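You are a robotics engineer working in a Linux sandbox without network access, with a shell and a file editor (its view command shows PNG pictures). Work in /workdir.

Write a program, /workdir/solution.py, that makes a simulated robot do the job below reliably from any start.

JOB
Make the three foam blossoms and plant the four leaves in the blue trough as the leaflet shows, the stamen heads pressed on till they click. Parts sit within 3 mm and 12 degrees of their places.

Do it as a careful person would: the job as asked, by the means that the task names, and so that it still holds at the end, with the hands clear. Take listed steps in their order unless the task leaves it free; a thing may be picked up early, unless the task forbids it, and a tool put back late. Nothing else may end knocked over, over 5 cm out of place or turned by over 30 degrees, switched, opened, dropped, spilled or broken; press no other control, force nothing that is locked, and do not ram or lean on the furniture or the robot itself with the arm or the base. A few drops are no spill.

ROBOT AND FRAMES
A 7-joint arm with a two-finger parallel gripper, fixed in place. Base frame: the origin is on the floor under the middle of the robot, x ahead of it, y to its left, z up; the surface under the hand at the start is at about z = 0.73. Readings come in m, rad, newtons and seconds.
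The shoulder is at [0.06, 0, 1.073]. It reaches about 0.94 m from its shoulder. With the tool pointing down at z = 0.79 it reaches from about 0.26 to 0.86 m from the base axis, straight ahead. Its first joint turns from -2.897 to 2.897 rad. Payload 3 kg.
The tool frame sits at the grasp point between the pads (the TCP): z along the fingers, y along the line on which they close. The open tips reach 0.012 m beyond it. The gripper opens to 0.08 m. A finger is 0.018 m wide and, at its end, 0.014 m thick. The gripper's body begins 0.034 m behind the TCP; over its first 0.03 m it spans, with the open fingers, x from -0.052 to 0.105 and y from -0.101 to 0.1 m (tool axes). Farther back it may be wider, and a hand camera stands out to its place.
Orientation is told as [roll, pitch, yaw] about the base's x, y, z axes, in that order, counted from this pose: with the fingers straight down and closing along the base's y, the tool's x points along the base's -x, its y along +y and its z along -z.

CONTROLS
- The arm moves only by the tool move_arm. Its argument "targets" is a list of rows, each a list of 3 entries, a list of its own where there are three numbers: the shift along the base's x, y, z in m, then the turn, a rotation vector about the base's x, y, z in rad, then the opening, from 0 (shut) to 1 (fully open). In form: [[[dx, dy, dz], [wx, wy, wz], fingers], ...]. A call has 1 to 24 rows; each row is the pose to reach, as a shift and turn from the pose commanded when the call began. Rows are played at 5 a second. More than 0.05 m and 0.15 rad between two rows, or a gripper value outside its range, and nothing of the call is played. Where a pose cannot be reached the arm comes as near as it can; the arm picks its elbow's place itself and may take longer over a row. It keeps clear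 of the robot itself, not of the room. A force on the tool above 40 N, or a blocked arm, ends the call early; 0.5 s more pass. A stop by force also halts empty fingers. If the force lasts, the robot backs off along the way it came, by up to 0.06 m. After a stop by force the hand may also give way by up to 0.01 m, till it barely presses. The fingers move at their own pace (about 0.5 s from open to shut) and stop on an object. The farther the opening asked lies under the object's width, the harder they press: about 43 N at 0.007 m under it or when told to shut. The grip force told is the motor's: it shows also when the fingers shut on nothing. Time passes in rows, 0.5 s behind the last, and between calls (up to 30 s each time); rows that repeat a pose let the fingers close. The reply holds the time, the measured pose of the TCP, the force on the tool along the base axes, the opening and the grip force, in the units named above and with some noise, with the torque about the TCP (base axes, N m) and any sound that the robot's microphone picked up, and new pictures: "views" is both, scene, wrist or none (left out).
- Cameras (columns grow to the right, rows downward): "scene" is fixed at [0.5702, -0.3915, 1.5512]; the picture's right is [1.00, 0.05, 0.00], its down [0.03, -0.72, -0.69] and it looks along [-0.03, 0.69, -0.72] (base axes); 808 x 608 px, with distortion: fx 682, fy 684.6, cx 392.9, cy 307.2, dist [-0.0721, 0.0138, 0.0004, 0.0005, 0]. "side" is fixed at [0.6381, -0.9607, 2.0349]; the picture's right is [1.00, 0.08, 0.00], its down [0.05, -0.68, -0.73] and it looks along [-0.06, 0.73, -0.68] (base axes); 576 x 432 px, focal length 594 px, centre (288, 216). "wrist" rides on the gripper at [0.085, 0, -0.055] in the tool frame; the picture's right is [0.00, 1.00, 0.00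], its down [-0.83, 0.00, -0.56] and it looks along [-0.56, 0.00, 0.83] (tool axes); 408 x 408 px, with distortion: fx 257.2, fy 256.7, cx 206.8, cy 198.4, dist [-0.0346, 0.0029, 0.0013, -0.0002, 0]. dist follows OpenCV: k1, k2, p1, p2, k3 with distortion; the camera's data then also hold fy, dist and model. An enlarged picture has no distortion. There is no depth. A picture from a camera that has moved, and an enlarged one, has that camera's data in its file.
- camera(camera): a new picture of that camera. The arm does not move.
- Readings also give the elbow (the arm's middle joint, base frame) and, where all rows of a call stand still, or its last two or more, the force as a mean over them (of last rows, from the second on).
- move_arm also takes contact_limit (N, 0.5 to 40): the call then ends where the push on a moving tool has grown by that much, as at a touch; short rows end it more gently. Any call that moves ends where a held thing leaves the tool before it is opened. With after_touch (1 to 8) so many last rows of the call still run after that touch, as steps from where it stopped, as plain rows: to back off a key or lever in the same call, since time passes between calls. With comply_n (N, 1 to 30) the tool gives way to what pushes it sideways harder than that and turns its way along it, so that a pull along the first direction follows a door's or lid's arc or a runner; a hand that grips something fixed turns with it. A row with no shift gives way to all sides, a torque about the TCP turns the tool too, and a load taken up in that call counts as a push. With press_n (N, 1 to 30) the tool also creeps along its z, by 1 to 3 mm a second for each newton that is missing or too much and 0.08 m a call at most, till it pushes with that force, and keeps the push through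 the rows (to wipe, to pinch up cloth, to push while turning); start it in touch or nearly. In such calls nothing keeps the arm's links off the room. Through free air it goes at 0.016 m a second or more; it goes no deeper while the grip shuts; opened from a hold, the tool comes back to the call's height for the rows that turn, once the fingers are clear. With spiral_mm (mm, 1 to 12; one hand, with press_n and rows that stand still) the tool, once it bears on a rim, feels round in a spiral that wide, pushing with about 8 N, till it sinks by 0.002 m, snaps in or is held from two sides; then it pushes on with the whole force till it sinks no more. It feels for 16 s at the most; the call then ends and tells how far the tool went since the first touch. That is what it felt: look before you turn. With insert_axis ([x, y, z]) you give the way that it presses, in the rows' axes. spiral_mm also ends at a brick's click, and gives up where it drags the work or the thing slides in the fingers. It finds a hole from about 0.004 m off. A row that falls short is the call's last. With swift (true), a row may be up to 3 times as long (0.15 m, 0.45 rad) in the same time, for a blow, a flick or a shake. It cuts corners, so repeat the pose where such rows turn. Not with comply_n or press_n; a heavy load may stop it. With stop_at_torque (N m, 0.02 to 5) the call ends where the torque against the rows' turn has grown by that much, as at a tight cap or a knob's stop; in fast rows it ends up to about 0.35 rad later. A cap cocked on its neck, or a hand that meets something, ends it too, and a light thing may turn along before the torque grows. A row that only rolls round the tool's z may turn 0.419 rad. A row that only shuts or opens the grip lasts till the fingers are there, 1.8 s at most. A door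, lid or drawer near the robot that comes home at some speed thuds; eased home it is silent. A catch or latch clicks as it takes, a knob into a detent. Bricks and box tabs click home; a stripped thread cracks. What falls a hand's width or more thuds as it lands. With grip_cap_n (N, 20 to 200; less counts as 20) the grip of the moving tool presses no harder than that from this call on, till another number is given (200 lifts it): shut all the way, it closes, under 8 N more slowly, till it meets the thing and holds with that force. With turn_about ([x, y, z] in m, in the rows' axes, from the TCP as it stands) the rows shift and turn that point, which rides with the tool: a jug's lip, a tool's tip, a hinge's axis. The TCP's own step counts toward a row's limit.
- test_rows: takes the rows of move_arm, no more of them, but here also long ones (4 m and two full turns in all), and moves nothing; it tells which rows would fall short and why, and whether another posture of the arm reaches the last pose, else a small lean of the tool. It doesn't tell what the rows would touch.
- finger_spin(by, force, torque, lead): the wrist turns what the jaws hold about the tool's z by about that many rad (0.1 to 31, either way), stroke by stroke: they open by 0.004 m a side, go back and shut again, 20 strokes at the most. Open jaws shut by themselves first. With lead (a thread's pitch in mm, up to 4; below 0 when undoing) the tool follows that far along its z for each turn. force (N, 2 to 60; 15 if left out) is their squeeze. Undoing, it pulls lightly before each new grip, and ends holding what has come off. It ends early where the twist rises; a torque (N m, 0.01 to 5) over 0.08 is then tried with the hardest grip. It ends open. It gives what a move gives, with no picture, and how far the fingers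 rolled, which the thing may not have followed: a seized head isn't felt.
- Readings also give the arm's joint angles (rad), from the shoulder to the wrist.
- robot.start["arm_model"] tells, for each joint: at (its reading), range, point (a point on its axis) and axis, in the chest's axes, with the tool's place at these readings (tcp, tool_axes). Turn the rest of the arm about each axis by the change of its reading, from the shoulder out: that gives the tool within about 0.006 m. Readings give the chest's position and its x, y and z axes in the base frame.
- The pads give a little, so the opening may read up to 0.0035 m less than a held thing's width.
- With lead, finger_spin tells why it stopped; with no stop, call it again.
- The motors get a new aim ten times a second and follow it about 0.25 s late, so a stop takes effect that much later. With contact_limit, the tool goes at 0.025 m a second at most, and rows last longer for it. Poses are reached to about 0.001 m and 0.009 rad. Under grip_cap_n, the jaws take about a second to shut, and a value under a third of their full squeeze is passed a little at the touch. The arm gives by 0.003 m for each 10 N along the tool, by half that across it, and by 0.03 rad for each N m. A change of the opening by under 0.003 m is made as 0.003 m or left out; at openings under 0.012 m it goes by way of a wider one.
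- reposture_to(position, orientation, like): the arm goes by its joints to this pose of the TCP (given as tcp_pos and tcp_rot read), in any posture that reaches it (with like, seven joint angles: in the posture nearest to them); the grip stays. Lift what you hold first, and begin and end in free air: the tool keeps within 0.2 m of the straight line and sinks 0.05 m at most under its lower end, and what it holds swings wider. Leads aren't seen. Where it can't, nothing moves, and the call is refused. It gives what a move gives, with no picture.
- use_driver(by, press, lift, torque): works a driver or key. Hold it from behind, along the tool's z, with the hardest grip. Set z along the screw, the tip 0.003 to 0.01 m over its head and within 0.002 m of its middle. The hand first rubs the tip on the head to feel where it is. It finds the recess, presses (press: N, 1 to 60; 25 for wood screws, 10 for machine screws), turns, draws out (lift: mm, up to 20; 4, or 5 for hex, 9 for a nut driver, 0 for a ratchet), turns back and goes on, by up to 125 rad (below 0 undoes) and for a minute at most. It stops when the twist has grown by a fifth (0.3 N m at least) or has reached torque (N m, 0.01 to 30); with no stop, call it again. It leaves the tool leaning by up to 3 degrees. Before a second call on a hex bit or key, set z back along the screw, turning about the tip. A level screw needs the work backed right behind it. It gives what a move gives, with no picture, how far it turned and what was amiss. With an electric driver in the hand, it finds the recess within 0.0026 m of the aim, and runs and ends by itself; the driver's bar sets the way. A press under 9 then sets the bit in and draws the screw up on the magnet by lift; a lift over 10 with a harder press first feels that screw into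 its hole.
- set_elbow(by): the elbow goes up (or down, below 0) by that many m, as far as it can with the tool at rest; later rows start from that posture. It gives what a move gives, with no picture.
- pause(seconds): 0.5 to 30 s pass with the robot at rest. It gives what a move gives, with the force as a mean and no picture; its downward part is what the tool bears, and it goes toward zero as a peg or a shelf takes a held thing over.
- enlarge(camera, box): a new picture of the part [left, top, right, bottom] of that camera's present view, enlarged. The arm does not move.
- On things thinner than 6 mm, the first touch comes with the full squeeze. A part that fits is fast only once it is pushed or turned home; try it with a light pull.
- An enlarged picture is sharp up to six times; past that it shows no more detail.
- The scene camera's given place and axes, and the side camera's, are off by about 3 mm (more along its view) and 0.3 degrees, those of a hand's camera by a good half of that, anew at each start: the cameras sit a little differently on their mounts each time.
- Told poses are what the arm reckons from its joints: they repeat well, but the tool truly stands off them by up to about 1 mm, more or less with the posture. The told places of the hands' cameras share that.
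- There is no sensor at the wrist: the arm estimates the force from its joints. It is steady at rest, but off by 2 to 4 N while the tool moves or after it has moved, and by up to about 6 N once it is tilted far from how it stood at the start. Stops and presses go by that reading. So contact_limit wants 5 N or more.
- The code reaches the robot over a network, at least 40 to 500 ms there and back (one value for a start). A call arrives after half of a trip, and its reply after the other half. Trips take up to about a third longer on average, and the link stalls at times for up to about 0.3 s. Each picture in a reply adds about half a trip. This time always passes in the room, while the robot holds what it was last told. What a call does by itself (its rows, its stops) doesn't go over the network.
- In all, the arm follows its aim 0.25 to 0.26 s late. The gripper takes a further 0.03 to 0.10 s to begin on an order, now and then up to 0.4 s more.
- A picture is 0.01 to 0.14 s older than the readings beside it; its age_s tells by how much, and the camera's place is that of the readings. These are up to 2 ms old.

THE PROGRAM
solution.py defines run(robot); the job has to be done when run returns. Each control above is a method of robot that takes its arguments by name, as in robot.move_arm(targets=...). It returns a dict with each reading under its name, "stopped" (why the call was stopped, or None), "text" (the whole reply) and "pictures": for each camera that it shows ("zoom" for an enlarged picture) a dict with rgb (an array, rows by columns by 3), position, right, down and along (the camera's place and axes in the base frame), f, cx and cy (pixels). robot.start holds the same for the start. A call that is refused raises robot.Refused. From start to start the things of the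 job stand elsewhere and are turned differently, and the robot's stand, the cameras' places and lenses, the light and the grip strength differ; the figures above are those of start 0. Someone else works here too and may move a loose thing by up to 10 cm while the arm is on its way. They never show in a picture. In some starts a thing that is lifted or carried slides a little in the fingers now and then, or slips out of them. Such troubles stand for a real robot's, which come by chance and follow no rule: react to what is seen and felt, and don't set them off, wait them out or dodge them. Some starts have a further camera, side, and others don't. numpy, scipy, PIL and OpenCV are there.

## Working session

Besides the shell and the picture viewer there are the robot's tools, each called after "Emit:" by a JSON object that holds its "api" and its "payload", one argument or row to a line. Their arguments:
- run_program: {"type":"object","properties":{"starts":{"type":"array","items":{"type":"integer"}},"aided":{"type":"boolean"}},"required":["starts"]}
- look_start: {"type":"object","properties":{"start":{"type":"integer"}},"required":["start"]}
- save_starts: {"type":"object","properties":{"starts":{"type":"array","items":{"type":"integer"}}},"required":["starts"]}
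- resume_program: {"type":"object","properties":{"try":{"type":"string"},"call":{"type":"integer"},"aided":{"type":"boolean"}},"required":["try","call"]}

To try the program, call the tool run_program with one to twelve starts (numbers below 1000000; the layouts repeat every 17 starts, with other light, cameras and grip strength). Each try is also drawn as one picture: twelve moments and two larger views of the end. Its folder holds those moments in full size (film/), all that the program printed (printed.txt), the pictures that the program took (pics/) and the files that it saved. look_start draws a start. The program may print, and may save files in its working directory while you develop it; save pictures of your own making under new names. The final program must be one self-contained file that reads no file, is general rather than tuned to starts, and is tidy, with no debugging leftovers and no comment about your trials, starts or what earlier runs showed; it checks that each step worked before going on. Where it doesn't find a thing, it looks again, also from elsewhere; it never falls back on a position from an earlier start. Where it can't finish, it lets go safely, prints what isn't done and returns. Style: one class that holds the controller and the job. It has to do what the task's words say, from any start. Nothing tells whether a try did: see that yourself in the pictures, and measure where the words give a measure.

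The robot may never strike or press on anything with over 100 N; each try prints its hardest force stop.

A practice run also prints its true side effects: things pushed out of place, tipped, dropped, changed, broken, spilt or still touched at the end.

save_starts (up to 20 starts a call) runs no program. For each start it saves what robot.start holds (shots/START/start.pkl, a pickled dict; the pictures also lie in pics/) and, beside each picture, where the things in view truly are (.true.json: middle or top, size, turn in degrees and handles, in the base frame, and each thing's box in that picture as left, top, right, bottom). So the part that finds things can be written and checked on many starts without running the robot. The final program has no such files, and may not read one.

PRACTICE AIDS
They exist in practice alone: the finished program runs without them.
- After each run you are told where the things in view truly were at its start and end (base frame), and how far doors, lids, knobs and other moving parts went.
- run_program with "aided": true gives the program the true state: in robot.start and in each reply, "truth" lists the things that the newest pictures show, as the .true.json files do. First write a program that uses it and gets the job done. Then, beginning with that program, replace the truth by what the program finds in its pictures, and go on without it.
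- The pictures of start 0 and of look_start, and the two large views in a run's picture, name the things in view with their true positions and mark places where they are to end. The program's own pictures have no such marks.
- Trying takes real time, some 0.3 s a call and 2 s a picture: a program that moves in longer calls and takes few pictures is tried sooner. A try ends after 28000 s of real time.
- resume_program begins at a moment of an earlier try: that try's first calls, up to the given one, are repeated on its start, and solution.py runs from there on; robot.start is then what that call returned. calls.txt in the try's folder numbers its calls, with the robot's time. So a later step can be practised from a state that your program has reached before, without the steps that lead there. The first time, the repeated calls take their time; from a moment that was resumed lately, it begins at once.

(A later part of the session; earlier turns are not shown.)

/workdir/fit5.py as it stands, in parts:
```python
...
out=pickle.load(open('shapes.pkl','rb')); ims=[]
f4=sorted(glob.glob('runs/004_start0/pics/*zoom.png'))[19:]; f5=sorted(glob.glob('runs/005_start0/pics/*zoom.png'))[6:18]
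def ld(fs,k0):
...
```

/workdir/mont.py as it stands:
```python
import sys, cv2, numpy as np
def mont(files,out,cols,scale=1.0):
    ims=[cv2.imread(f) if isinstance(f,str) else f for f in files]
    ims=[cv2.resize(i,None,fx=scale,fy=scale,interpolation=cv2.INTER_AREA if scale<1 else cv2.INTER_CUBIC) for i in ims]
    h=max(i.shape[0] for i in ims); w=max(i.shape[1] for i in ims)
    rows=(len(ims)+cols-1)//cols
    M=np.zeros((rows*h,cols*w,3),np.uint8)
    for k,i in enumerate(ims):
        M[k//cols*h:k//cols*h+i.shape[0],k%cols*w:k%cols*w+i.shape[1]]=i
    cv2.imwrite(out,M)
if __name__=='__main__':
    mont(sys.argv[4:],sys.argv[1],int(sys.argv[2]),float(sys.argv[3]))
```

```bash
cd /workdir && cat src/p_ctrl.py src/q_job.py
```

```text
# ---------------------------------------------------------------- the controller and the job

SOIL_HEIGHT = 0.776
SURVEY = ((-440, 60), (-440, -160), (-250, -160), (-250, 60), (0, 90), (-70, -160), (110, -160), (240, 70), (290, -160),
          (430, -160), (430, 70))


class Trouble(Exception):
    """A step that could not be done as planned."""


class Florist:
    """Poses are kept in the trough's frame, which stands at self.world in the robot's base frame."""

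    def __init__(self, robot):
        self.robot = robot
        self.mount = np.eye(4)
        self.set_world(np.eye(4), robot.start)
        self.lens = robot.start["pictures"]["wrist"]
        self.camera = inverse(self.tool) @ make_view(self.lens).told
        self.opening = FULL_OPENING
        self.loose, self.planted, self.held = [], {}, None
        self.random = np.random.default_rng(0)

    # ------------------------------------------------------------ moving

    def set_world(self, world, reply):
        self.world, self.arm = world, make_arm(self.robot.start, world)
        self.note(reply)

    def note(self, reply):
        self.reply, self.posture = reply, np.array(reply["joint angles"])
        told = pose(reply["tcp_pos"], Rotation.from_euler("xyz", reply["tcp_rot"]).as_matrix()) @ POINTING_DOWN
        self.tool = inverse(self.world) @ told

    def move(self, goal, pace=0.04, rest=0, **limits):
        """Goes straight to the goal, at so many metres a row. False if it was stopped by a touch."""
        for _ in range(8):
            shift = self.world[:3, :3] @ (goal[:3, 3] - self.tool[:3, 3])
            roll = self.world[:3, :3] @ rotation_between(self.tool, goal)
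            count = int(max(np.linalg.norm(shift) / pace, np.linalg.norm(roll) / 0.14)) + 1
            shares = np.minimum(np.arange(1, count + rest + 1) / count, 1)[:24]
            rows = [[list(shift * share), list(roll * share), self.opening / FULL_OPENING] for share in shares]
            self.note(self.robot.move_arm(targets=rows, **limits))
            stopped = self.reply["stopped"]
            if stopped and "held thing" not in stopped:
                return False
            if not stopped and shares[-1] == 1:
                break
        if distance(self.tool, goal) > 0.01:
            raise Trouble("a pose is out of reach")
        return True

    def set_fingers(self, opening):
        self.opening = float(np.clip(opening, 0, FULL_OPENING))
        for _ in range(4):
            rows = [[[0, 0, 0], [0, 0, 0], self.opening / FULL_OPENING]] * 4
            self.note(self.robot.move_arm(targets=rows))
            if not self.reply["stopped"]:
                break

    def fixed_points(self):
        return np.concatenate([STEM_POINTS] + [part_points(part) for part in self.planted.values()])

    def loose_points(self, but=None):
        return np.concatenate([np.zeros((0, 3))] + [part_points(part) for part in self.loose if part is not but])

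    def things(self):
        """Points of the stems and of all parts that are not in the hand."""
        return np.concatenate([self.fixed_points(), self.loose_points()])

    def path_gap(self, path):
        """The least room along a path of postures, relative to what is wanted there."""
        steps = np.concatenate([np.linspace(a, b, int(np.abs(b - a).max() / 0.025) + 2)
                                for a, b in zip(path, path[1:])])
        tools, things = forward(self.arm, steps)[0], self.things()
        gap = np.minimum(hand_gap(tools, self.opening, things), arm_gap(self.arm, steps, things))
        if self.held:
            load = carried(tools, part_points(self.held, self.held.in_hand)[::3])
            gap = np.minimum(gap, np.minimum(room_gap(load), cKDTree(things).query(load)[0] - 3 * MM).min(1))
        gone = np.r_[0, np.cumsum(np.abs(np.diff(steps, axis=0)).max(1))]
        wanted = np.minimum(0.03, np.minimum(gap[0] + 0.1 * gone, gap[-1] + 0.1 * (gone[-1] - gone)))
        return float((gap - wanted).min())

    def raised(self, posture, height):
        tool = forward(self.arm, posture[None])[0][0]
        inward = unit((self.arm.points[0] - tool[:3, 3]) * [1, 1, 0])
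        return solve(self.arm, shifted(tool, (UP + 0.15 * inward) * height), posture[None], 15)[0][0]

    def route(self, posture):
        routes = []
        for first, second in ((0, 0), (0.04, 0.04), (0.09, 0.03), (0.03, 0.09), (0.1, 0.1), (0.17, 0.17), (0.27, 0.27)):
            via = [self.raised(self.posture, first), self.raised(posture, second)] if first else []
            path = [self.posture] + via + [posture]
            routes.append((self.path_gap(path), path))
            if routes[-1][0] > -3 * MM:
                return path
        gap, path = max(routes, key=lambda route: route[0])
        if gap < -20 * MM:
            raise Trouble("no free way")
        return path

    def travel(self, posture):
        """Goes to the posture through free air, by the joints."""
        path = self.route(posture)
        for a, b in zip(path, path[1:]):
            for step in np.linspace(a, b, int(np.abs(b - a).max() / 1.0) + 2)[1:]:
                goal = self.world @ forward(self.arm, step[None])[0][0] @ POINTING_DOWN
                try:
                    self.note(self.robot.reposture_to(
                        position=list(goal[:3, 3]), like=list(step),
                        orientation=list(Rotation.from_matrix(goal[:3, :3]).as_euler("xyz"))))
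                except self.robot.Refused as refusal:
                    raise Trouble(str(refusal))
                if self.reply["stopped"] and "held thing" not in self.reply["stopped"]:
                    raise Trouble("the arm was stopped on its way")

    def best_postures(self, tools, things):
        """For each pose the easiest posture that reaches it and keeps clear, and its cost."""
        postures, reached = postures_for(self.arm, tools, self.posture)
        clear = arm_gap(self.arm, postures.reshape(-1, 7), things).reshape(reached.shape) > 0
        cost = 0.12 * np.linalg.norm(postures - self.posture, axis=2) + strain(self.arm, postures)
        cost = np.where(reached & clear, cost, np.inf)
        return postures[np.arange(len(tools)), cost.argmin(1)], cost.min(1)

    # ------------------------------------------------------------ looking

    def snap(self, point, radius):
        """An enlarged picture of the hand camera, of so many metres round the point."""
        lens, size = self.lens, len(self.lens["rgb"])
        local = apply(inverse(self.tool @ self.camera), point)
        depth = max(local[2], 0.03)
        half = int(np.clip(radius / depth * lens["f"], size / 12, size / 2))
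        u, v = np.clip(local[:2] / depth * lens["f"] + [lens["cx"], lens["cy"]], half, size - half).astype(int).tolist()
        reply = self.robot.enlarge(camera="wrist", box=[u - half, v - half, u + half, v + half])
        view = make_view(reply["pictures"]["zoom"])
        view.tool = inverse(self.world) @ view.told @ inverse(self.camera)
        view.eye = view.tool @ self.camera @ self.mount
        view.screens = [(view.tool, np.concatenate([finger_boxes(self.reply["grip_width"]), PALM[:1]])),
                        (np.eye(4), ROOM[2:4])]
        return view

    def look(self, point, radius, reach=0.16, earlier=(), steepness=55):
        """Takes the camera to a free place within reach of the point, unlike the earlier views, for a picture."""
        tools = np.array([spin(yaw) @ POINTING_DOWN @ turn([0, pitch, 0]) @ turn([roll, 0, 0])
                          for yaw in range(0, 360, 30) for pitch in (-0.3, 0, 0.3, 0.6) for roll in (-0.4, 0, 0.4)])
        eyes = tools @ self.camera
        tools[:, :3, 3] = point - reach * eyes[:, :3, 2] - eyes[:, :3, 3]
        sights, things = eyes[:, :3, 2], self.things()
        cost = np.maximum(0, steepness - np.degrees(np.arcsin(-sights[:, 2]))) / 20 + self.random.random(len(tools)) / 20
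        for view in earlier:
            cost += np.maximum(0, 40 - np.degrees(np.arccos(sights @ unit(point - view.eye[:3, 3]) * 0.999))) / 15
        for side in ((0.02, 0, 0), (-0.02, 0, 0), (0, 0.02, 0), (0, -0.02, 0)):
            cost += screened(point - reach * sights, point + side, ROOM[2:4]) / 2
        cost += 0.1 * np.arccos(np.clip((np.einsum("nij,ij->n", tools[:, :3, :3], self.tool[:3, :3]) - 1) / 2, -1, 1))
        usable = np.flatnonzero(within_reach(self.arm, tools) & (hand_gap(tools, self.opening, things) > 0.015))
        usable = usable[np.argsort(cost[usable])[:30]]
        if len(usable):
            postures, effort = self.best_postures(tools[usable], things)
            if np.isfinite(effort.min()):
                self.travel(postures[np.argmin(cost[usable] + effort)])
                return self.snap(point, radius)
        if reach > 0.45:
            raise Trouble("no place to look from")
        return self.look(point, radius, reach + 0.05, earlier, steepness)

    def find_trough(self):
        """Finds the trough with the room's cameras, then measures it and the hand camera's seat from near by."""
        for name in ("scene", "side", "wrist"):
            if name not in self.robot.start["pictures"]:
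                continue
            view = make_view(self.robot.camera(camera=name)["pictures"][name])
            fits = [refine(MODELS["trough"], T, [view], (12, 8, 5, 3, 2), shift=20, tilt=0.3, twist=5)
                    for T in trough_guesses(view, SOIL_HEIGHT)]
            best = max(fits, key=lambda fit: fit.fit)
            if best.fit > 0.5 and self.measure_trough(pose(best.pose[:3, 3]) @ spin(heading(best.pose[:3, 0]))):
                return
        raise Trouble("the trough was not found")

    def measure_trough(self, world):
        self.set_world(world, self.reply)
        views = []
        for x, reach, radius in ((0, 0.3, 0.17), (-0.09, 0.2, 0.09), (0.09, 0.2, 0.09), (0.09, 0.2, 0.09),
                                 (0, 0.2, 0.09), (-0.09, 0.2, 0.09)):
            views.append(self.look(np.array([x, 0, 0.02]), radius, reach, views, 50))
            views[-1].screens[0] = (self.world @ views[-1].tool, views[-1].screens[0][1])
            if len(views) == 1:
                self.set_world(calibrate(views, world, self.mount, (15, 10, 6, 3, 2))[0], self.reply)
        world, self.mount, fit = calibrate(views, self.world, self.mount, (5, 3, 2, 1.2, 0.8, 0.5, 0.5))
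        self.set_world(world, self.reply)
        return fit > 0.45

    def survey(self):
        """Looks over the whole work place for loose parts."""
        self.loose = []
        for x, y in SURVEY:
            view = self.look(np.array([x, y, -35]) * MM, 0.15, 0.27, steepness=80)
            known = [part for part in self.loose if part.sure] + list(self.planted.values())
            self.loose = merged(self.loose, parts_in([view], known, self.random))

    def inspect(self, point, radius=0.06):
        """Finds anew, from two sides, what lies about the point."""
        views = []
        for _ in range(2):
            views.append(self.look(point, radius, 0.16, views))
        self.loose = [part for part in self.loose if np.linalg.norm(middle_of(part) - point) > 0.7 * radius]
        known = [part for part in self.loose if part.sure] + list(self.planted.values())
        self.loose = merged(self.loose, parts_in(views, known, self.random))
        self.views = views

    # ------------------------------------------------------------ planning

    def free_spots(self, near):
        """A few clear places on the mat, in easy reach."""
        spots = np.array([(x, y, MAT[2, 1]) for x in np.arange(-0.37, 0.34, 0.02) for y in np.arange(-0.14, 0.09, 0.02)])
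        spots = spots[support_height(spots) == MAT[2, 1]]
        room = cKDTree(np.concatenate([EDGES, self.things()])[:, :2]).query(spots[:, :2])[0]
        reach = np.linalg.norm((spots - self.arm.points[0])[:, :2], axis=1)
        cost = np.maximum(0, 0.06 - room) * 100 + np.abs(reach - 0.58) * 8 + np.linalg.norm(spots - near, axis=1)
        best = []
        for _ in range(3):
            best.append(spots[cost.argmin()])
            cost += np.linalg.norm(spots - best[-1], axis=1) < 0.07
        return best

    def targets(self, slot, part):
        """The poses in which the part might be let go: in its place, or where it can be taken better."""
        others = cKDTree(np.concatenate([self.fixed_points(), self.loose_points(part)]))
        aside = rest_targets(part.kind, self.free_spots(middle_of(part))) + stand_targets() * (part.kind == "leaf")
        return home_targets(slot) + [target for target in aside
                                     if others.query(part_points(part, target.pose))[0].min() > 0.008]

    def reach_costs(self, tools, away):
        """Postures for the poses, and their costs; the hand must also get from there to the poses away."""
        postures, cost = self.best_postures(tools, self.things())
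        for each in away:
            after, reached = solve(self.arm, each, postures, 10)
            cost += np.where(reached & (np.abs(after - postures).max(1) < 0.6), strain(self.arm, after) / 2, np.inf)
        return postures, cost

    def best_placing(self, part, grasps, targets):
        """The cheapest pair of a grasp and a target, with the arm's posture there."""
        tools = (np.array([target.pose for target in targets])[:, None] @ grasps.tools).reshape(-1, 4, 4)
        cost = np.add.outer([target.cost for target in targets], grasps.cost).ravel() + lean_cost(self.arm, tools)
        order, best = np.argsort(cost)[:np.isfinite(cost).sum()], Record(cost=np.inf)
        fixed, loose, count = self.fixed_points(), self.loose_points(part), len(grasps.cost)
        for batch in np.array_split(order, len(order) // 150 + 1):
            if not len(batch) or cost[batch[0]] > best.cost - 0.8:
                break
            cost[batch] += crowding_cost(tools[batch], grasps.spread[batch % count], fixed, loose)
            batch = batch[np.argsort(cost[batch])[:min(50, np.sum(cost[batch] < best.cost))]]
            if len(batch):
                postures, effort = self.reach_costs(tools[batch], [shifted(tools[batch], UP * 0.04),
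                                                                   tools[batch] @ pose(UP * -APPROACH)])
                k = np.argmin(cost[batch] + effort)
                if cost[batch[k]] + effort[k] < best.cost:
                    best = Record(cost=cost[batch[k]] + effort[k], grasp=chosen(grasps, batch[k] % count),
                                  target=targets[batch[k] // count], posture=postures[k])
        if best.cost == np.inf:
            raise Trouble(f"no way to set the {NAMES[part.kind]} down")
        return best

    def plan(self, part, slot):
        """The grasp that takes the part farthest towards its place, with the posture for it."""
        lift = UP * np.clip(-room_gap(apply(part.pose, MODELS[part.kind].vertices)).min(), -MM, MM)
        T, grasps = shifted(part.pose, lift), GRASPS[part.kind]
        for rate in (lambda: lean_cost(self.arm, T @ grasps.tools),
                     lambda: np.select([(gap := own_gap(part.kind, grasps)) > MM, gap > 0], [0, 1 - gap / MM], np.inf),
                     lambda: crowding_cost(T @ grasps.tools, grasps.spread, self.fixed_points(), self.loose_points(part))):
            grasps = Record(**{**vars(grasps), "cost": grasps.cost + rate()})
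            grasps = chosen(grasps, np.isfinite(grasps.cost))
            if not len(grasps.cost):
                raise Trouble(f"no way to take the {NAMES[part.kind]}")
        tools = part.pose @ grasps.tools
        grasps.posture, effort = self.reach_costs(tools, [tools @ pose(UP * -APPROACH), shifted(tools, UP * 0.05)])
        grasps.cost = grasps.cost + effort
        return self.best_placing(part, chosen(grasps, np.isfinite(effort)), self.targets(slot, part))

    # ------------------------------------------------------------ handling

    def go(self, goal, posture):
        """Goes through free air to the pose, in a posture like the given one."""
        self.travel(solve(self.arm, goal, posture[None], 12)[0][0])
        if not self.move(goal, rest=1):
            raise Trouble("the hand met something")

    def holding(self):
        return self.reply["finger_force"] > 0.8

    def take(self, part, grasp):
        model = MODELS[part.kind]
        self.set_fingers(grasp.spread)
        self.go(part.pose @ grasp.tools @ pose(UP * -APPROACH), grasp.posture)
        view = self.snap(middle_of(part), 0.045)
        fit = refine(model, part.pose, [view], (1.5, 1, 0.7, 0.5), shift=0.4, tilt=0.5, twist=0.5)
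        if fit.fit < 0.5:
            raise Trouble(f"the {NAMES[part.kind]} is not where it was")
        part.pose = fit.pose
        if not self.move(part.pose @ grasp.tools, 0.005, 1, contact_limit=12):
            if distance(self.tool, part.pose @ grasp.tools) > 2 * MM:
                raise Trouble("the fingers met something")
        self.set_fingers(grasp.grip)
        self.loose = [other for other in self.loose if other is not part]
        self.held, part.grasp, part.squash = part, grasp, (1 - grasp.grip / grasp.width) * (part.kind != "head")
        part.in_hand = inverse(self.tool) @ part.pose
        self.move(shifted(self.tool, UP * 0.02), 0.005)
        self.move(shifted(self.tool, UP * 0.03), 0.015, 1)
        self.study_held()

    def study_held(self):
        """Measures how the part sits in the fingers; gives how far it has shifted there."""
        part = self.held
        model, before = MODELS[part.kind], part.in_hand
        part.pose = self.tool @ before
        if not self.holding():
            raise Trouble(f"the {NAMES[part.kind]} is not in the fingers")
        view = self.snap(middle_of(part), 0.022 if part.kind == "head" else 0.04)
        axis, best = view.tool[:3, 1], Record(fit=-1)
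        for drop, tip in [(drop, tip) for tip in (0, -0.2, 0.2, -0.45, 0.45) for drop in (0, 0.003, 0.006)]:
            guess = nudged(view.tool @ before, np.r_[-UP * drop, axis * tip])
            fit = refine(model, guess, [view], shift=1.2, tilt=6, twist=6, axis=axis, squash=part.squash,
                         squash_doubt=0.15 * part.squash + 1e-5)
            best = fit if fit.fit > best.fit + 0.03 else best
            if best.fit > 0.8:
                break
        self.view, self.fit = view, best
        if best.fit < 0.5:
            raise Trouble(f"the {NAMES[part.kind]} can't be made out in the fingers")
        part.pose, part.in_hand = best.pose, inverse(view.tool) @ best.pose
        return distance(before, part.in_hand) + 0.012 * np.linalg.norm(rotation_between(before, part.in_hand))

    def hover(self, slot):
        """Brings the held part over the best target that its seat in the fingers allows."""
        part = self.held
        for _ in range(4):
            grasp = Record(tools=inverse(part.in_hand)[None], cost=np.zeros(1), spread=part.grasp.spread[None])
            placing = self.best_placing(part, grasp, self.targets(slot, part))
            over = shifted(placing.target.pose, UP * (placing.target.rise + HOVER))
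            self.go(over @ inverse(part.in_hand), placing.posture)
            if self.study_held() < 2 * MM:
                break
        self.move(over @ inverse(part.in_hand), 0.005, 1)
        return placing.target

    def let_go(self):
        part = self.held
        self.set_fingers(part.grasp.spread)
        self.held, part.pose = None, self.tool @ part.in_hand
        self.move(self.tool @ pose(UP * -APPROACH), 0.008)
        return part
```

```bash
cd /workdir && cat dbg.py t1.py off.py dev.py b.sh last.sh; ls runs | tail -20; ls pics start0/pics
```

```text
import pickle,sys,time,traceback
np.set_printoptions(precision=4,suppress=True,linewidth=170)
_log=open('log.txt','w'); _t0=time.time(); _n=[0]
def log(*a): print(*a,file=_log,flush=True)
def desc(T): return 'xyz%s yaw%.1f tilt%.1f'%(np.round(T[:3,3]/MM,1),heading(T[:3,0]),angle(T[:3,2],UP))
def pack(v):
    d=dict(vars(v)); d.pop('lab'); d['rgb']=cv2.imencode('.png',v.rgb)[1]; return d
def show(view,items,text=''):
    im=view.rgb[...,::-1].copy()
    for k,(m,T) in enumerate(items):
        for u in contour(view,m,T)[1]: cv2.circle(im,tuple(np.round(u*8).astype(int).tolist()),4,[(0,0,255),(255,0,255),(255,128,0)][k%3],-1,cv2.LINE_AA,3)
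    _n[0]+=1; cv2.putText(im,'%d %s'%(_n[0],text),(2,16),0,.6,(255,255,255),2); cv2.imwrite('d%03d.jpg'%_n[0],im); return 'd%03d'%_n[0]
def state(f):
    r=f.reply; return 't%.0f tcp%s lean%.0f w%.1f g%.1f F%s %s %s'%(r['time_s'],np.round(f.tool[:3,3]/MM,1),angle(f.tool[:3,2],-UP),r['grip_width']/MM,r['finger_force'],np.round(f.world[:3,:3].T@r['wrist_force'],1),r['stopped'] or '',r.get('sound') or '')
def wrap(name,after):
    old=getattr(Florist,name)
    def new(self,*a,**k):
        t=time.time()
        try: r=old(self,*a,**k)
        except Trouble as e:
            log('  !',name,e,'|',state(self)); raise
        after(self,r,time.time()-t,*a,**k); return r
    setattr(Florist,name,new)
wrap('plan',lambda f,r,t,part,slot: log('plan %.1fs'%t,slot.name,desc(part.pose),'->',r.target.role,desc(r.target.pose),'cost %.2f'%r.cost,'G',np.round(r.grasp.tools[:3,3]/MM,1),'theta %.0f lean %.0f'%(angle(r.grasp.tools[:3,2],-UP),angle((part.pose@r.grasp.tools)[:3,2],-UP))))
def _held(f,r,t):
    p=f.held; ax=f.view.tool[:3,1]; log('  held moved %.1f fit %.2f sq %.2f'%(r/MM,f.fit.fit,f.fit.squash),np.round(p.in_hand[:3,3]/MM,1),desc(p.pose),show(f.view,[(MODELS[p.kind],squashed(p.pose,ax,f.fit.squash)),(MODELS['trough'],np.eye(4))],'held'),state(f))
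wrap('study_held',_held)
wrap('inspect',lambda f,r,t,point,*a: log('inspect %.1fs'%t,np.round(point/MM),[(p.kind,np.round(middle_of(p)/MM),p.sure) for p in f.loose if np.linalg.norm(middle_of(p)-point)<.06],show(f.views[-1],[(MODELS[p.kind],p.pose) for p in f.loose if p.sure],'inspect')))
class Counted:
    def __init__(s,robot,n=0,start=None): s.r,s.n,s.Refused=robot,n,robot.Refused; s.start=start or robot.start
    def __getattr__(s,name):
        def call(**k):
            s.n+=1; r=getattr(s.r,name)(**k)
            if 'sound' in r['text'] or 'microphone' in r['text'] or 'heard' in r['text']: log('    SOUND',s.n,[l for l in r['text'].split('\n') if 'sound' in l or 'microphone' in l or 'heard' in l])
            if r.get('stopped'): log('    stop',s.n,r['stopped'])
            return r
        return call
def save(f):
    d={k:v for k,v in vars(f).items() if k not in('robot','views','view','fit','lens')}; d['reply']=None
    pickle.dump(d,open('s%04d.pkl'%f.robot.n,'wb')); log('saved',f.robot.n)
def restore(robot,run,n):
    st=pickle.load(open('/workdir/shots/%d/start.pkl'%int(run.split('start')[1]),'rb')) if not os.path.exists('/workdir/runs/%s/start.pkl'%run) else pickle.load(open('/workdir/runs/%s/start.pkl'%run,'rb'))
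    f=Florist(Counted(robot,n,st)); vars(f).update(pickle.load(open('/workdir/runs/%s/s%04d.pkl'%(run,n),'rb'))); f.note(f.robot.pause(seconds=.5)); pickle.dump(st,open('start.pkl','wb')); return f
def fresh(robot):
    st=dict(robot.start); st['pictures']={'wrist':st['pictures']['wrist'],'scene':None}; pickle.dump(st,open('start.pkl','wb')); return Florist(Counted(robot))
import os
def run(robot):
    f=fresh(robot); f.find_trough(); slots=make_slots()
    f.inspect(np.array([.305,.032,-.033])); p=min([p for p in f.loose if p.kind=='head'],key=lambda p:np.linalg.norm(middle_of(p)-[.305,.032,-.033]))
    slot=slots[-1]; pl=f.plan(p,slot); f.take(p,pl.grasp); save(f)
    t=f.hover(slot); log(t.role,desc(t.pose),state(f)); save(f)
    for z in (42,39,38,37,36,35,34,33,32,31,30):
        ok=f.move(shifted(t.pose,UP*(z-35.5)*MM)@inverse(p.in_hand),.003,3); log(z,ok,state(f))
        if z in (38,35,32): f.study_held()
        if abs(f.reply['wrist_force'][2])>25: break
    f.study_held(); save(f)
from dev import *
class Fake:
    def __init__(s,start): s.start=pickle.load(open(f'/workdir/shots/{start%17}/start.pkl','rb'))
def florist(start):
    w,L=pickle.load(open('/workdir/layouts.pkl','rb'))[start]
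    f=Florist(Fake(start)); f.set_world(w,f.robot.start); f.loose=[Record(**q) for q in L]; return f
def desc(T): return 'xyz%s yaw%.0f tilt%.0f'%(np.round(T[:3,3]/MM),heading(T[:3,0]),angle(T[:3,2],UP))
def one(start):
    f=florist(start); out=[]; slots=make_slots()
    for p in f.loose:
        if p.kind not in KINDS: continue
        slot=[s for s in slots if s.kind==p.kind][0]; t=time.time()
        try:
            r=f.plan(p,slot); G=r.grasp.tools
            if r.cost>LIM.get(p.kind,3) or time.time()-t>8: out.append('%d %s %s -> %s z%.1f cost %.1f theta %.0f lean %.0f w%.0f %.0fs'%(start,p.kind,desc(p.pose),r.target.role,r.target.pose[2,3]/MM,r.cost,angle(G[:3,2],-UP),angle((p.pose@G)[:3,2],-UP),r.grasp.width/MM,time.time()-t))
        except Trouble as e: out.append('%d %s %s !! %s'%(start,p.kind,desc(p.pose),e))
    return out
if __name__=='__main__':
    import multiprocessing as mp
    KINDS=sys.argv[1].split(','); LIM=dict.fromkeys(KINDS,float(sys.argv[2]))
    for r in mp.Pool(2).imap(one,list(map(int,sys.argv[3:])) or range(17)):
        if r: print('\n'.join(r),flush=True)
import glob,pickle,sys,time,json
import os
open('/tmp/all.py','w').write(_src:=''.join(open(_f).read() for _f in sorted(glob.glob('/workdir/src/[a-y]_*.py')))); exec(compile(_src,'/tmp/all.py','exec'))
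np.set_printoptions(precision=4,suppress=True,linewidth=170)
from mont import mont
def vfile(path):
    path=path.replace('.png',''); d=json.load(open(path+'.json')); d['rgb']=cv2.imread(path+'.png')[...,::-1]; return make_view(d)
def draw(view,items,scale=1,col=None):
    im=cv2.resize(view.rgb[...,::-1].copy(),None,fx=scale,fy=scale,interpolation=cv2.INTER_CUBIC)
    for k,(m,T) in enumerate(items):
        i,uv,n=contour(view,m,T)
        for u in uv:
            cv2.circle(im,tuple(np.round(((u+.5)*scale-.5)*8).astype(int).tolist()),5,col or [(0,0,255),(255,0,255),(255,128,0)][k%3],-1,cv2.LINE_AA,3)
    return im
def shapefit(build,p0,groups,mount=None,fitmount=False,reaches=(12,8,5,4,3,3),fixed=(),posedof=None,viewshift=0,verbose=True,minstr=2.0,prior=1.0):
    """groups: list of dict(T,views[,run]); build(p)->(pieces,spacing). mount: dict run->6vec"""
    names=[k for k in p0 if k not in fixed]; p=dict(p0); mount={k:np.array(v,float) for k,v in (mount or {0:np.zeros(6)}).items()}; mk=list(mount)
    posedof=posedof or [0,1,2,3,4,5]; nd=len(posedof)
    keys=sorted({getattr(v,'key',0) for g in groups for v in g['views']}); vs={k:np.zeros(3) for k in keys}
    def eye(v,m,s): return shifted(v.told@nudged(np.eye(4),m[getattr(v,'run',mk[0])]*1e-3),s[getattr(v,'key',0)]*1e-3)
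    for reach in reaches:
        pcs,sp=build(p); M=mesh(pcs,sp); obs=[]
        for gi,g in enumerate(groups):
            for v in g['views']:
                v.eye=eye(v,mount,vs); i,uv,n=contour(v,M,g['T'])
                if len(i)<3: continue
                d,s=nearest_edges(v,uv,n,max(2,reach*min(1,v.focal[0]/900))); ok=s>minstr
                obs.append((gi,v,i[ok],n[ok],np.sum(n*uv,1)[ok]+d[ok],np.minimum(1,np.sqrt(s[ok]/10))))
        V0=M.vertices; J=[]
        for k in names:
            q=dict(p); q[k]+=0.01; J.append((np.concatenate([v for v,_ in build(q)[0]])*MM-V0)/0.01)
        J=np.array(J).reshape(len(names),*V0.shape)
        def unpack(x):
            a=len(names); dp=x[:a]; Ts=[]
            for g in groups:
                s=np.zeros(6); s[posedof]=x[a:a+nd]; a+=nd; Ts.append(nudged(g['T'],s*[1e-3,1e-3,1e-3,1e-2,1e-2,1e-2]))
            m=dict(mount); s=dict(vs)
            if fitmount:
                for k in mk: m[k]=mount[k]+x[a:a+6]; a+=6
            if viewshift:
                for k in keys: s[k]=vs[k]+x[a:a+3]; a+=3
            return dp,Ts,m,s
        def res(x,sep=False):
            dp,Ts,m,s=unpack(x); V=V0+np.tensordot(dp,J,1) if names else V0; P=V[M.ends[:,0]]*(1-M.share)+V[M.ends[:,1]]*M.share
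            r=[(np.sum(n*pixels(v,apply(Ts[gi],P[i]),eye(v,m,s)),1)-t)*w for gi,v,i,n,t,w in obs]
            if sep: return r
            r.append(x*0.3*prior)
            if viewshift: r.append(np.concatenate([s[k] for k in keys])/viewshift*1.0)
            return np.concatenate(r)
        nx=len(names)+nd*len(groups)+6*len(mk)*fitmount+3*len(keys)*bool(viewshift)
        x=np.zeros(nx); r=res(x); Jx=np.array([(res(x+1e-3*e)-r)/1e-3 for e in np.eye(nx)]).T; n0=sum(len(o[2]) for o in obs)
        for it in range(15):
            rr=r+Jx@x; w=1/(1+(rr/max(0.5,reach/6))**2); w[n0:]=1
            x=-np.linalg.solve((Jx.T*w)@Jx,(Jx.T*w)@r)
        dp,Ts,m2,s2=unpack(x); rs=res(x,True); mount,vs=m2,s2
        for k,d in zip(names,dp): p[k]+=d
        for g,T in zip(groups,Ts): g['T']=T
        if verbose: print('reach',reach,'med',round(float(np.median(np.abs(np.concatenate(rs)))),3),len(np.concatenate(rs)))
    for g in groups:
        for v in g['views']: v.eye=eye(v,mount,vs)
    return p,mount,vs,mesh(*build(p))
def pr(p): print({k:round(float(v),2) for k,v in p.items()})
def unpack(d):
    v=Record(**d); v.rgb=cv2.imdecode(d['rgb'],1); v.lab=cv2.cvtColor(cv2.GaussianBlur(v.rgb.astype(np.float32) / 255, (0, 0), 0.7), cv2.COLOR_RGB2Lab); return v
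def load(d):
    o=pickle.load(open(d+'/out.pkl','rb')); o['views']=[unpack(v) for v in o['views']]; o['start']=int(d.rstrip('/').split('start')[1]); return o
KIND={'calyx':'calyx','large petal layer':'large','medium petal layer':'medium','small petal layer':'small','leaf pick':'leaf'}
def truth(start,world):
    t=json.load(open(f'/workdir/shots/{start%17}/pics/000_scene.true.json'))['things']
    return [Record(kind=KIND[x['name']],centre=apply(inverse(world),x['centre']),yaw=x['yaw']-heading(world[:3,0]),tilt=x['tilt']) for x in t]
cat src/[a-y]_*.py dbg.py ${1:-t1.py} > solution.py
ls -d /workdir/runs/*/ | sort | tail -${1:-1}
018_start12
018_start13
018_start15
018_start16
018_start2
018_start3
018_start5
018_start6
018_start7
019_start0
019_start1
019_start10
019_start11
019_start14
019_start4
019_start8
019_start9
020_start0
021_start11
022_start11
pics:

start0/pics:
000_scene.json
000_scene.png
000_side.json
000_side.png
000_wrist.json
000_wrist.png
```

View /workdir/start0/pics/000_scene.png

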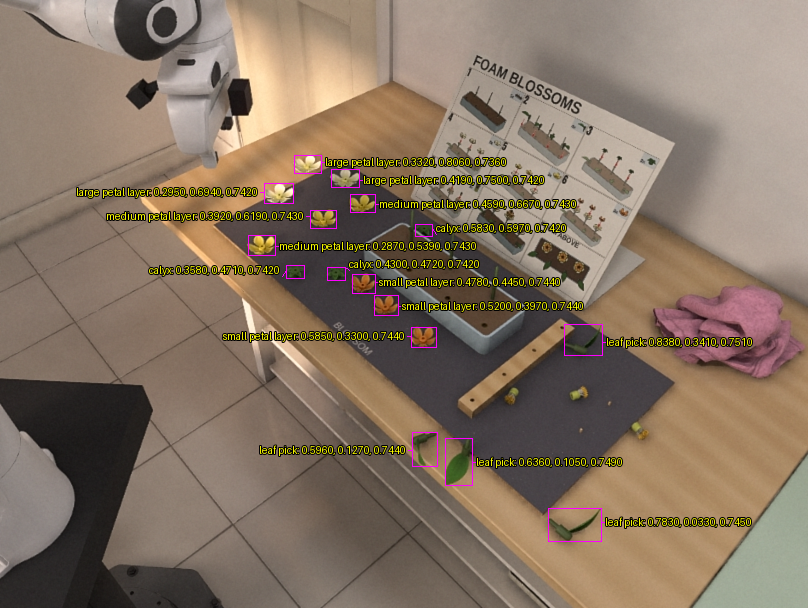

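```bash
cd /workdir && ls v; cat runs/022_start11/log.txt; cat shots/0/pics/000_scene.true.json | head -c 1500
```

```text
a.png
all.png
all2.png
b.png
c.png
d.png
inspect 8.2s [305.  32. -33.] [('head', array([305.,  33., -32.]), True), ('head', array([347.,  49., -32.]), False)] d001
plan 0.4s stamen head of blossom 3 xyz[293.8  28.1 -33.5] yaw-60.7 tilt83.6 -> home xyz[95.  22.  65.5] yaw120.0 tilt0.0 cost 2.60 G [-7.2 -6.1 15.9] theta 66 lean 18
  held moved 1.6 fit 0.80 sq -0.00 [-10.7   0.8  15.4] xyz[292.3  27.   16.1] yaw-57.8 tilt82.9 d002 t61 tcp[307.6  32.4  27.3] lean18 w16.3 g18.4 F[-0.8 -1.3  0.1]  
saved 35
  held moved 1.9 fit 0.79 sq 0.00 [-11.9   0.8  16. ] xyz[94.2 20.6 77.4] yaw142.4 tilt1.3 d003 t76 tcp[104.8  21.2  95.1] lean65 w16.3 g18.7 F[-0.3 -1.8 -2.6]  
home xyz[95.  22.  65.5] yaw140.0 tilt0.0 t78 tcp[104.7  21.8  96.7] lean66 w16.3 g19.2 F[ 0.8 -1.5 -3.3]  
saved 44
42 True t81 tcp[104.6  22.   89.7] lean66 w16.3 g18.3 F[ 0.6 -0.9 -3.4]  
39 True t83 tcp[104.7  21.   86.3] lean66 w16.3 g18.8 F[-0.6 -0.5 -2.5]  
38 True t84 tcp[105.5  21.3  85.5] lean66 w16.3 g18.1 F[-0.6 -0.1 -2.9]  
  held moved 1.0 fit 0.78 sq 0.00 [-12.5   0.8  16.4] xyz[94.5 21.  67.2] yaw140.2 tilt1.2 d004 t84 tcp[105.5  21.3  85.5] lean66 w16.3 g18.1 F[-0.6 -0.1 -2.9]  
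37 True t87 tcp[104.8  21.9  85.2] lean67 w16.3 g18.7 F[ 0.1 -0.4 -2.2]  
36 True t89 tcp[105.7  21.4  83.8] lean67 w16.3 g18.6 F[ 0.6 -0.5 -2.1]  
35 True t91 tcp[105.6  21.6  82.8] lean67 w16.3 g18.4 F[ 0.5 -0.1 -2.9]  
  held moved 0.5 fit 0.76 sq 0.00 [-12.9   0.8  16.6] xyz[93.9 21.2 64.4] yaw140.0 tilt0.8 d005 t91 tcp[105.6  21.6  82.8] lean67 w16.3 g18.4 F[ 0.5 -0.1 -2.9]  
34 True t94 tcp[105.8  21.2  81.5] lean68 w16.3 g18.7 F[ 2.5  0.4 -2.4]  
33 True t96 tcp[105.6  21.2  81.5] lean68 w16.3 g19.0 F[ 2.5  0.5 -2.3]  
32 True t98 tcp[105.2  21.5  80.2] lean68 w16.3 g19.0 F[ 1.8  0.4 -3. ]  
  held moved 4.2 fit 0.81 sq 0.00 [-16.2   0.9  18.2] xyz[93.2 21.4 57.9] yaw137.8 tilt1.5 d006 t98 tcp[105.2  21.5  80.2] lean68 w16.3 g19.0 F[ 1.8  0.4 -3. ]  
31 True t100 tcp[105.8  21.6  82.6] lean69 w16.3 g18.3 F[ 0.8 -1.1 -2.5]  
30 True t102 tcp[105.8  21.8  81.5] lean69 w16.3 g18.3 F[ 1.4 -1.3 -2.4]  
  held moved 7.9 fit 0.86 sq 0.00 [-22.3   0.8  22.2] xyz[91.6 21.1 52.8] yaw137.5 tilt1.7 d007 t102 tcp[105.8  21.8  81.5] lean69 w16.3 g18.3 F[ 1.4 -1.3 -2.4]  
saved 59
{"time_s": 0.0, "things": [{"name": "calyx", "centre": [0.358, 0.471, 0.742], "size": [0.031, 0.033, 0.012], "yaw": -120.0, "tilt": 0, "foot_top_z": [0.736, 0.748], "box": [286, 265, 304, 278]}, {"name": "large petal layer", "centre": [0.419, 0.75, 0.742], "size": [0.056, 0.057, 0.013], "yaw": -120.0, "tilt": 0, "foot_top_z": [0.736, 0.749], "box": [331, 169, 359, 187]}, {"name": "medium petal layer", "centre": [0.287, 0.539, 0.743], "size": [0.048, 0.049, 0.014], "yaw": 120.0, "tilt": 0, "foot_top_z": [0.736, 0.75], "box": [248, 235, 275, 255]}, {"name": "small petal layer", "centre": [0.478, 0.445, 0.744], "size": [0.039, 0.04, 0.015], "yaw": -141.0, "tilt": 0, "foot_top_z": [0.736, 0.751], "box": [352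, 274, 375, 293]}, {"name": "calyx", "centre": [0.43, 0.472, 0.742], "size": [0.031, 0.033, 0.012], "yaw": 124.0, "tilt": 0, "foot_top_z": [0.736, 0.748], "box": [327, 267, 345, 280]}, {"name": "large petal layer", "centre": [0.295, 0.694, 0.742], "size": [0.056, 0.057, 0.013], "yaw": 26.0, "tilt": 0, "foot_top_z": [0.736, 0.749], "box": [264, 183, 293, 203]}, {"name": "medium petal layer", "centre": [0.392, 0.619, 0.743], "size": [0.048, 0.049, 0.014], "yaw": -11.0, "tilt": 0, "foot_top_z": [0.736, 0.75], "box": [310, 210, 336, 228]}, {"name": "small petal layer", "centre": [0.52, 0.397, 0.744], "size": [0.039, 0.04, 0.015], "yaw": 140.0, "tilt": 0, "foot_top_z": [0.736, 0.751], "box": [374, 295, 398, 315]}, {"name": "calyx", "centre": [0.583, 0.597, 0.742], "size": [0.031, 0
```

```bash
cd /workdir && ls runs | head -20; for d in runs/002* runs/003* runs/004*; do echo $d; ls $d $d/pics | head -40; done; python mont.py v/a.png 4 0.8 runs/022_start11/d00*.jpg
```

```text
002_start0
003_start0
004_start0
005_start0
006_start0
007_start0
008_start0
009_start0
010_start0
011_start0
012_start0
013_start0
014_start0
015_start0
016_start0
017_start0
018_start10
018_start12
018_start13
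018_start15
runs/002_start0
runs/002_start0:
calls.txt
film
film.png
pics
printed.txt
solution.py

runs/002_start0/pics:
000_scene.json
000_scene.png
000_side.json
000_side.png
000_wrist.json
000_wrist.png
001_zoom.json
001_zoom.png
002_zoom.json
002_zoom.png
003_zoom.json
003_zoom.png
004_zoom.json
004_zoom.png
005_zoom.json
005_zoom.png
006_zoom.json
006_zoom.png
007_zoom.json
007_zoom.png
008_zoom.json
008_zoom.png
009_zoom.json
009_zoom.png
010_zoom.json
010_zoom.png
011_zoom.json
011_zoom.png
runs/003_start0
runs/003_start0:
calls.txt
film
film.png
pics
printed.txt
solution.py

runs/003_start0/pics:
000_scene.json
000_scene.png
000_side.json
000_side.png
000_wrist.json
000_wrist.png
001_wrist.json
001_wrist.png
002_scene.json
002_scene.png
002_wrist.json
002_wrist.png
003_zoom.json
003_zoom.png
004_zoom.json
004_zoom.png
005_zoom.json
005_zoom.png
006_zoom.json
006_zoom.png
007_zoom.json
007_zoom.png
008_zoom.json
008_zoom.png
009_zoom.json
009_zoom.png
010_zoom.json
010_zoom.png
011_zoom.json
011_zoom.png
012_zoom.json
runs/004_start0
runs/004_start0:
calls.txt
film
film.png
pics
printed.txt
solution.py

runs/004_start0/pics:
000_scene.json
000_scene.png
000_side.json
000_side.png
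000_wrist.json
000_wrist.png
002_wrist.json
002_wrist.png
003_zoom.json
003_zoom.png
004_zoom.json
004_zoom.png
006_zoom.json
006_zoom.png
007_zoom.json
007_zoom.png
008_wrist.json
008_wrist.png
009_zoom.json
009_zoom.png
010_zoom.json
010_zoom.png
011_zoom.json
011_zoom.png
012_wrist.json
012_wrist.png
014_zoom.json
014_zoom.png
015_zoom.json
015_zoom.png
016_zoom.json
```

View /workdir/v/a.png

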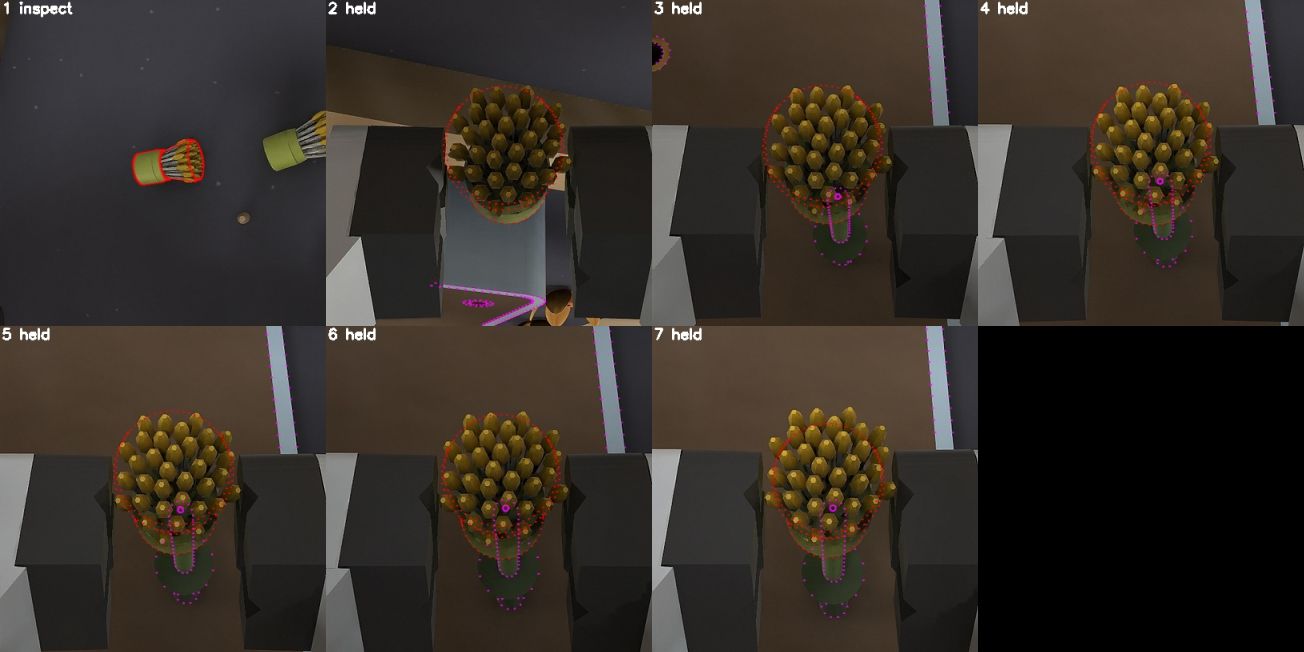

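```bash
cd /workdir && python mont.py v/a.png 6 0.5 runs/003_start0/pics/*_zoom.png; ls runs/003_start0/pics/*_zoom.png
```

```text
runs/003_start0/pics/003_zoom.png
runs/003_start0/pics/004_zoom.png
runs/003_start0/pics/005_zoom.png
runs/003_start0/pics/006_zoom.png
runs/003_start0/pics/007_zoom.png
runs/003_start0/pics/008_zoom.png
runs/003_start0/pics/009_zoom.png
runs/003_start0/pics/010_zoom.png
runs/003_start0/pics/011_zoom.png
runs/003_start0/pics/012_zoom.png
runs/003_start0/pics/013_zoom.png
runs/003_start0/pics/015_zoom.png
runs/003_start0/pics/016_zoom.png
runs/003_start0/pics/017_zoom.png
runs/003_start0/pics/018_zoom.png
runs/003_start0/pics/019_zoom.png
```

View /workdir/v/a.png

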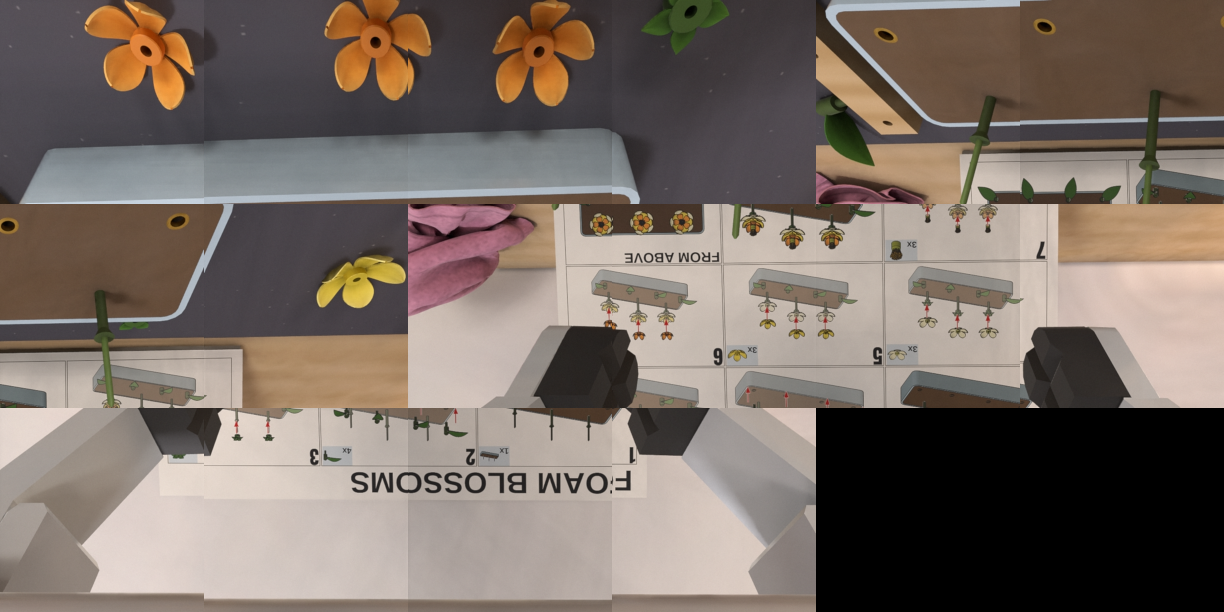

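```bash
cd /workdir && python mont.py v/a.png 7 0.45 runs/004_start0/pics/*_zoom.png; ls runs/004_start0/pics/*_zoom.png | tr '\n' ' ' | sed 's#runs/004_start0/pics/##g'
```

```text
003_zoom.png 004_zoom.png 006_zoom.png 007_zoom.png 009_zoom.png 010_zoom.png 011_zoom.png 014_zoom.png 015_zoom.png 016_zoom.png 017_zoom.png 020_zoom.png 021_zoom.png 022_zoom.png 023_zoom.png 026_zoom.png 027_zoom.png 028_zoom.png 029_zoom.png 033_zoom.png 035_zoom.png 038_zoom.png 041_zoom.png 045_zoom.png 047_zoom.png 050_zoom.png 053_zoom.png 056_zoom.png 059_zoom.png 061_zoom.png 064_zoom.png 068_zoom.png 070_zoom.png 073_zoom.png 076_zoom.png 
```

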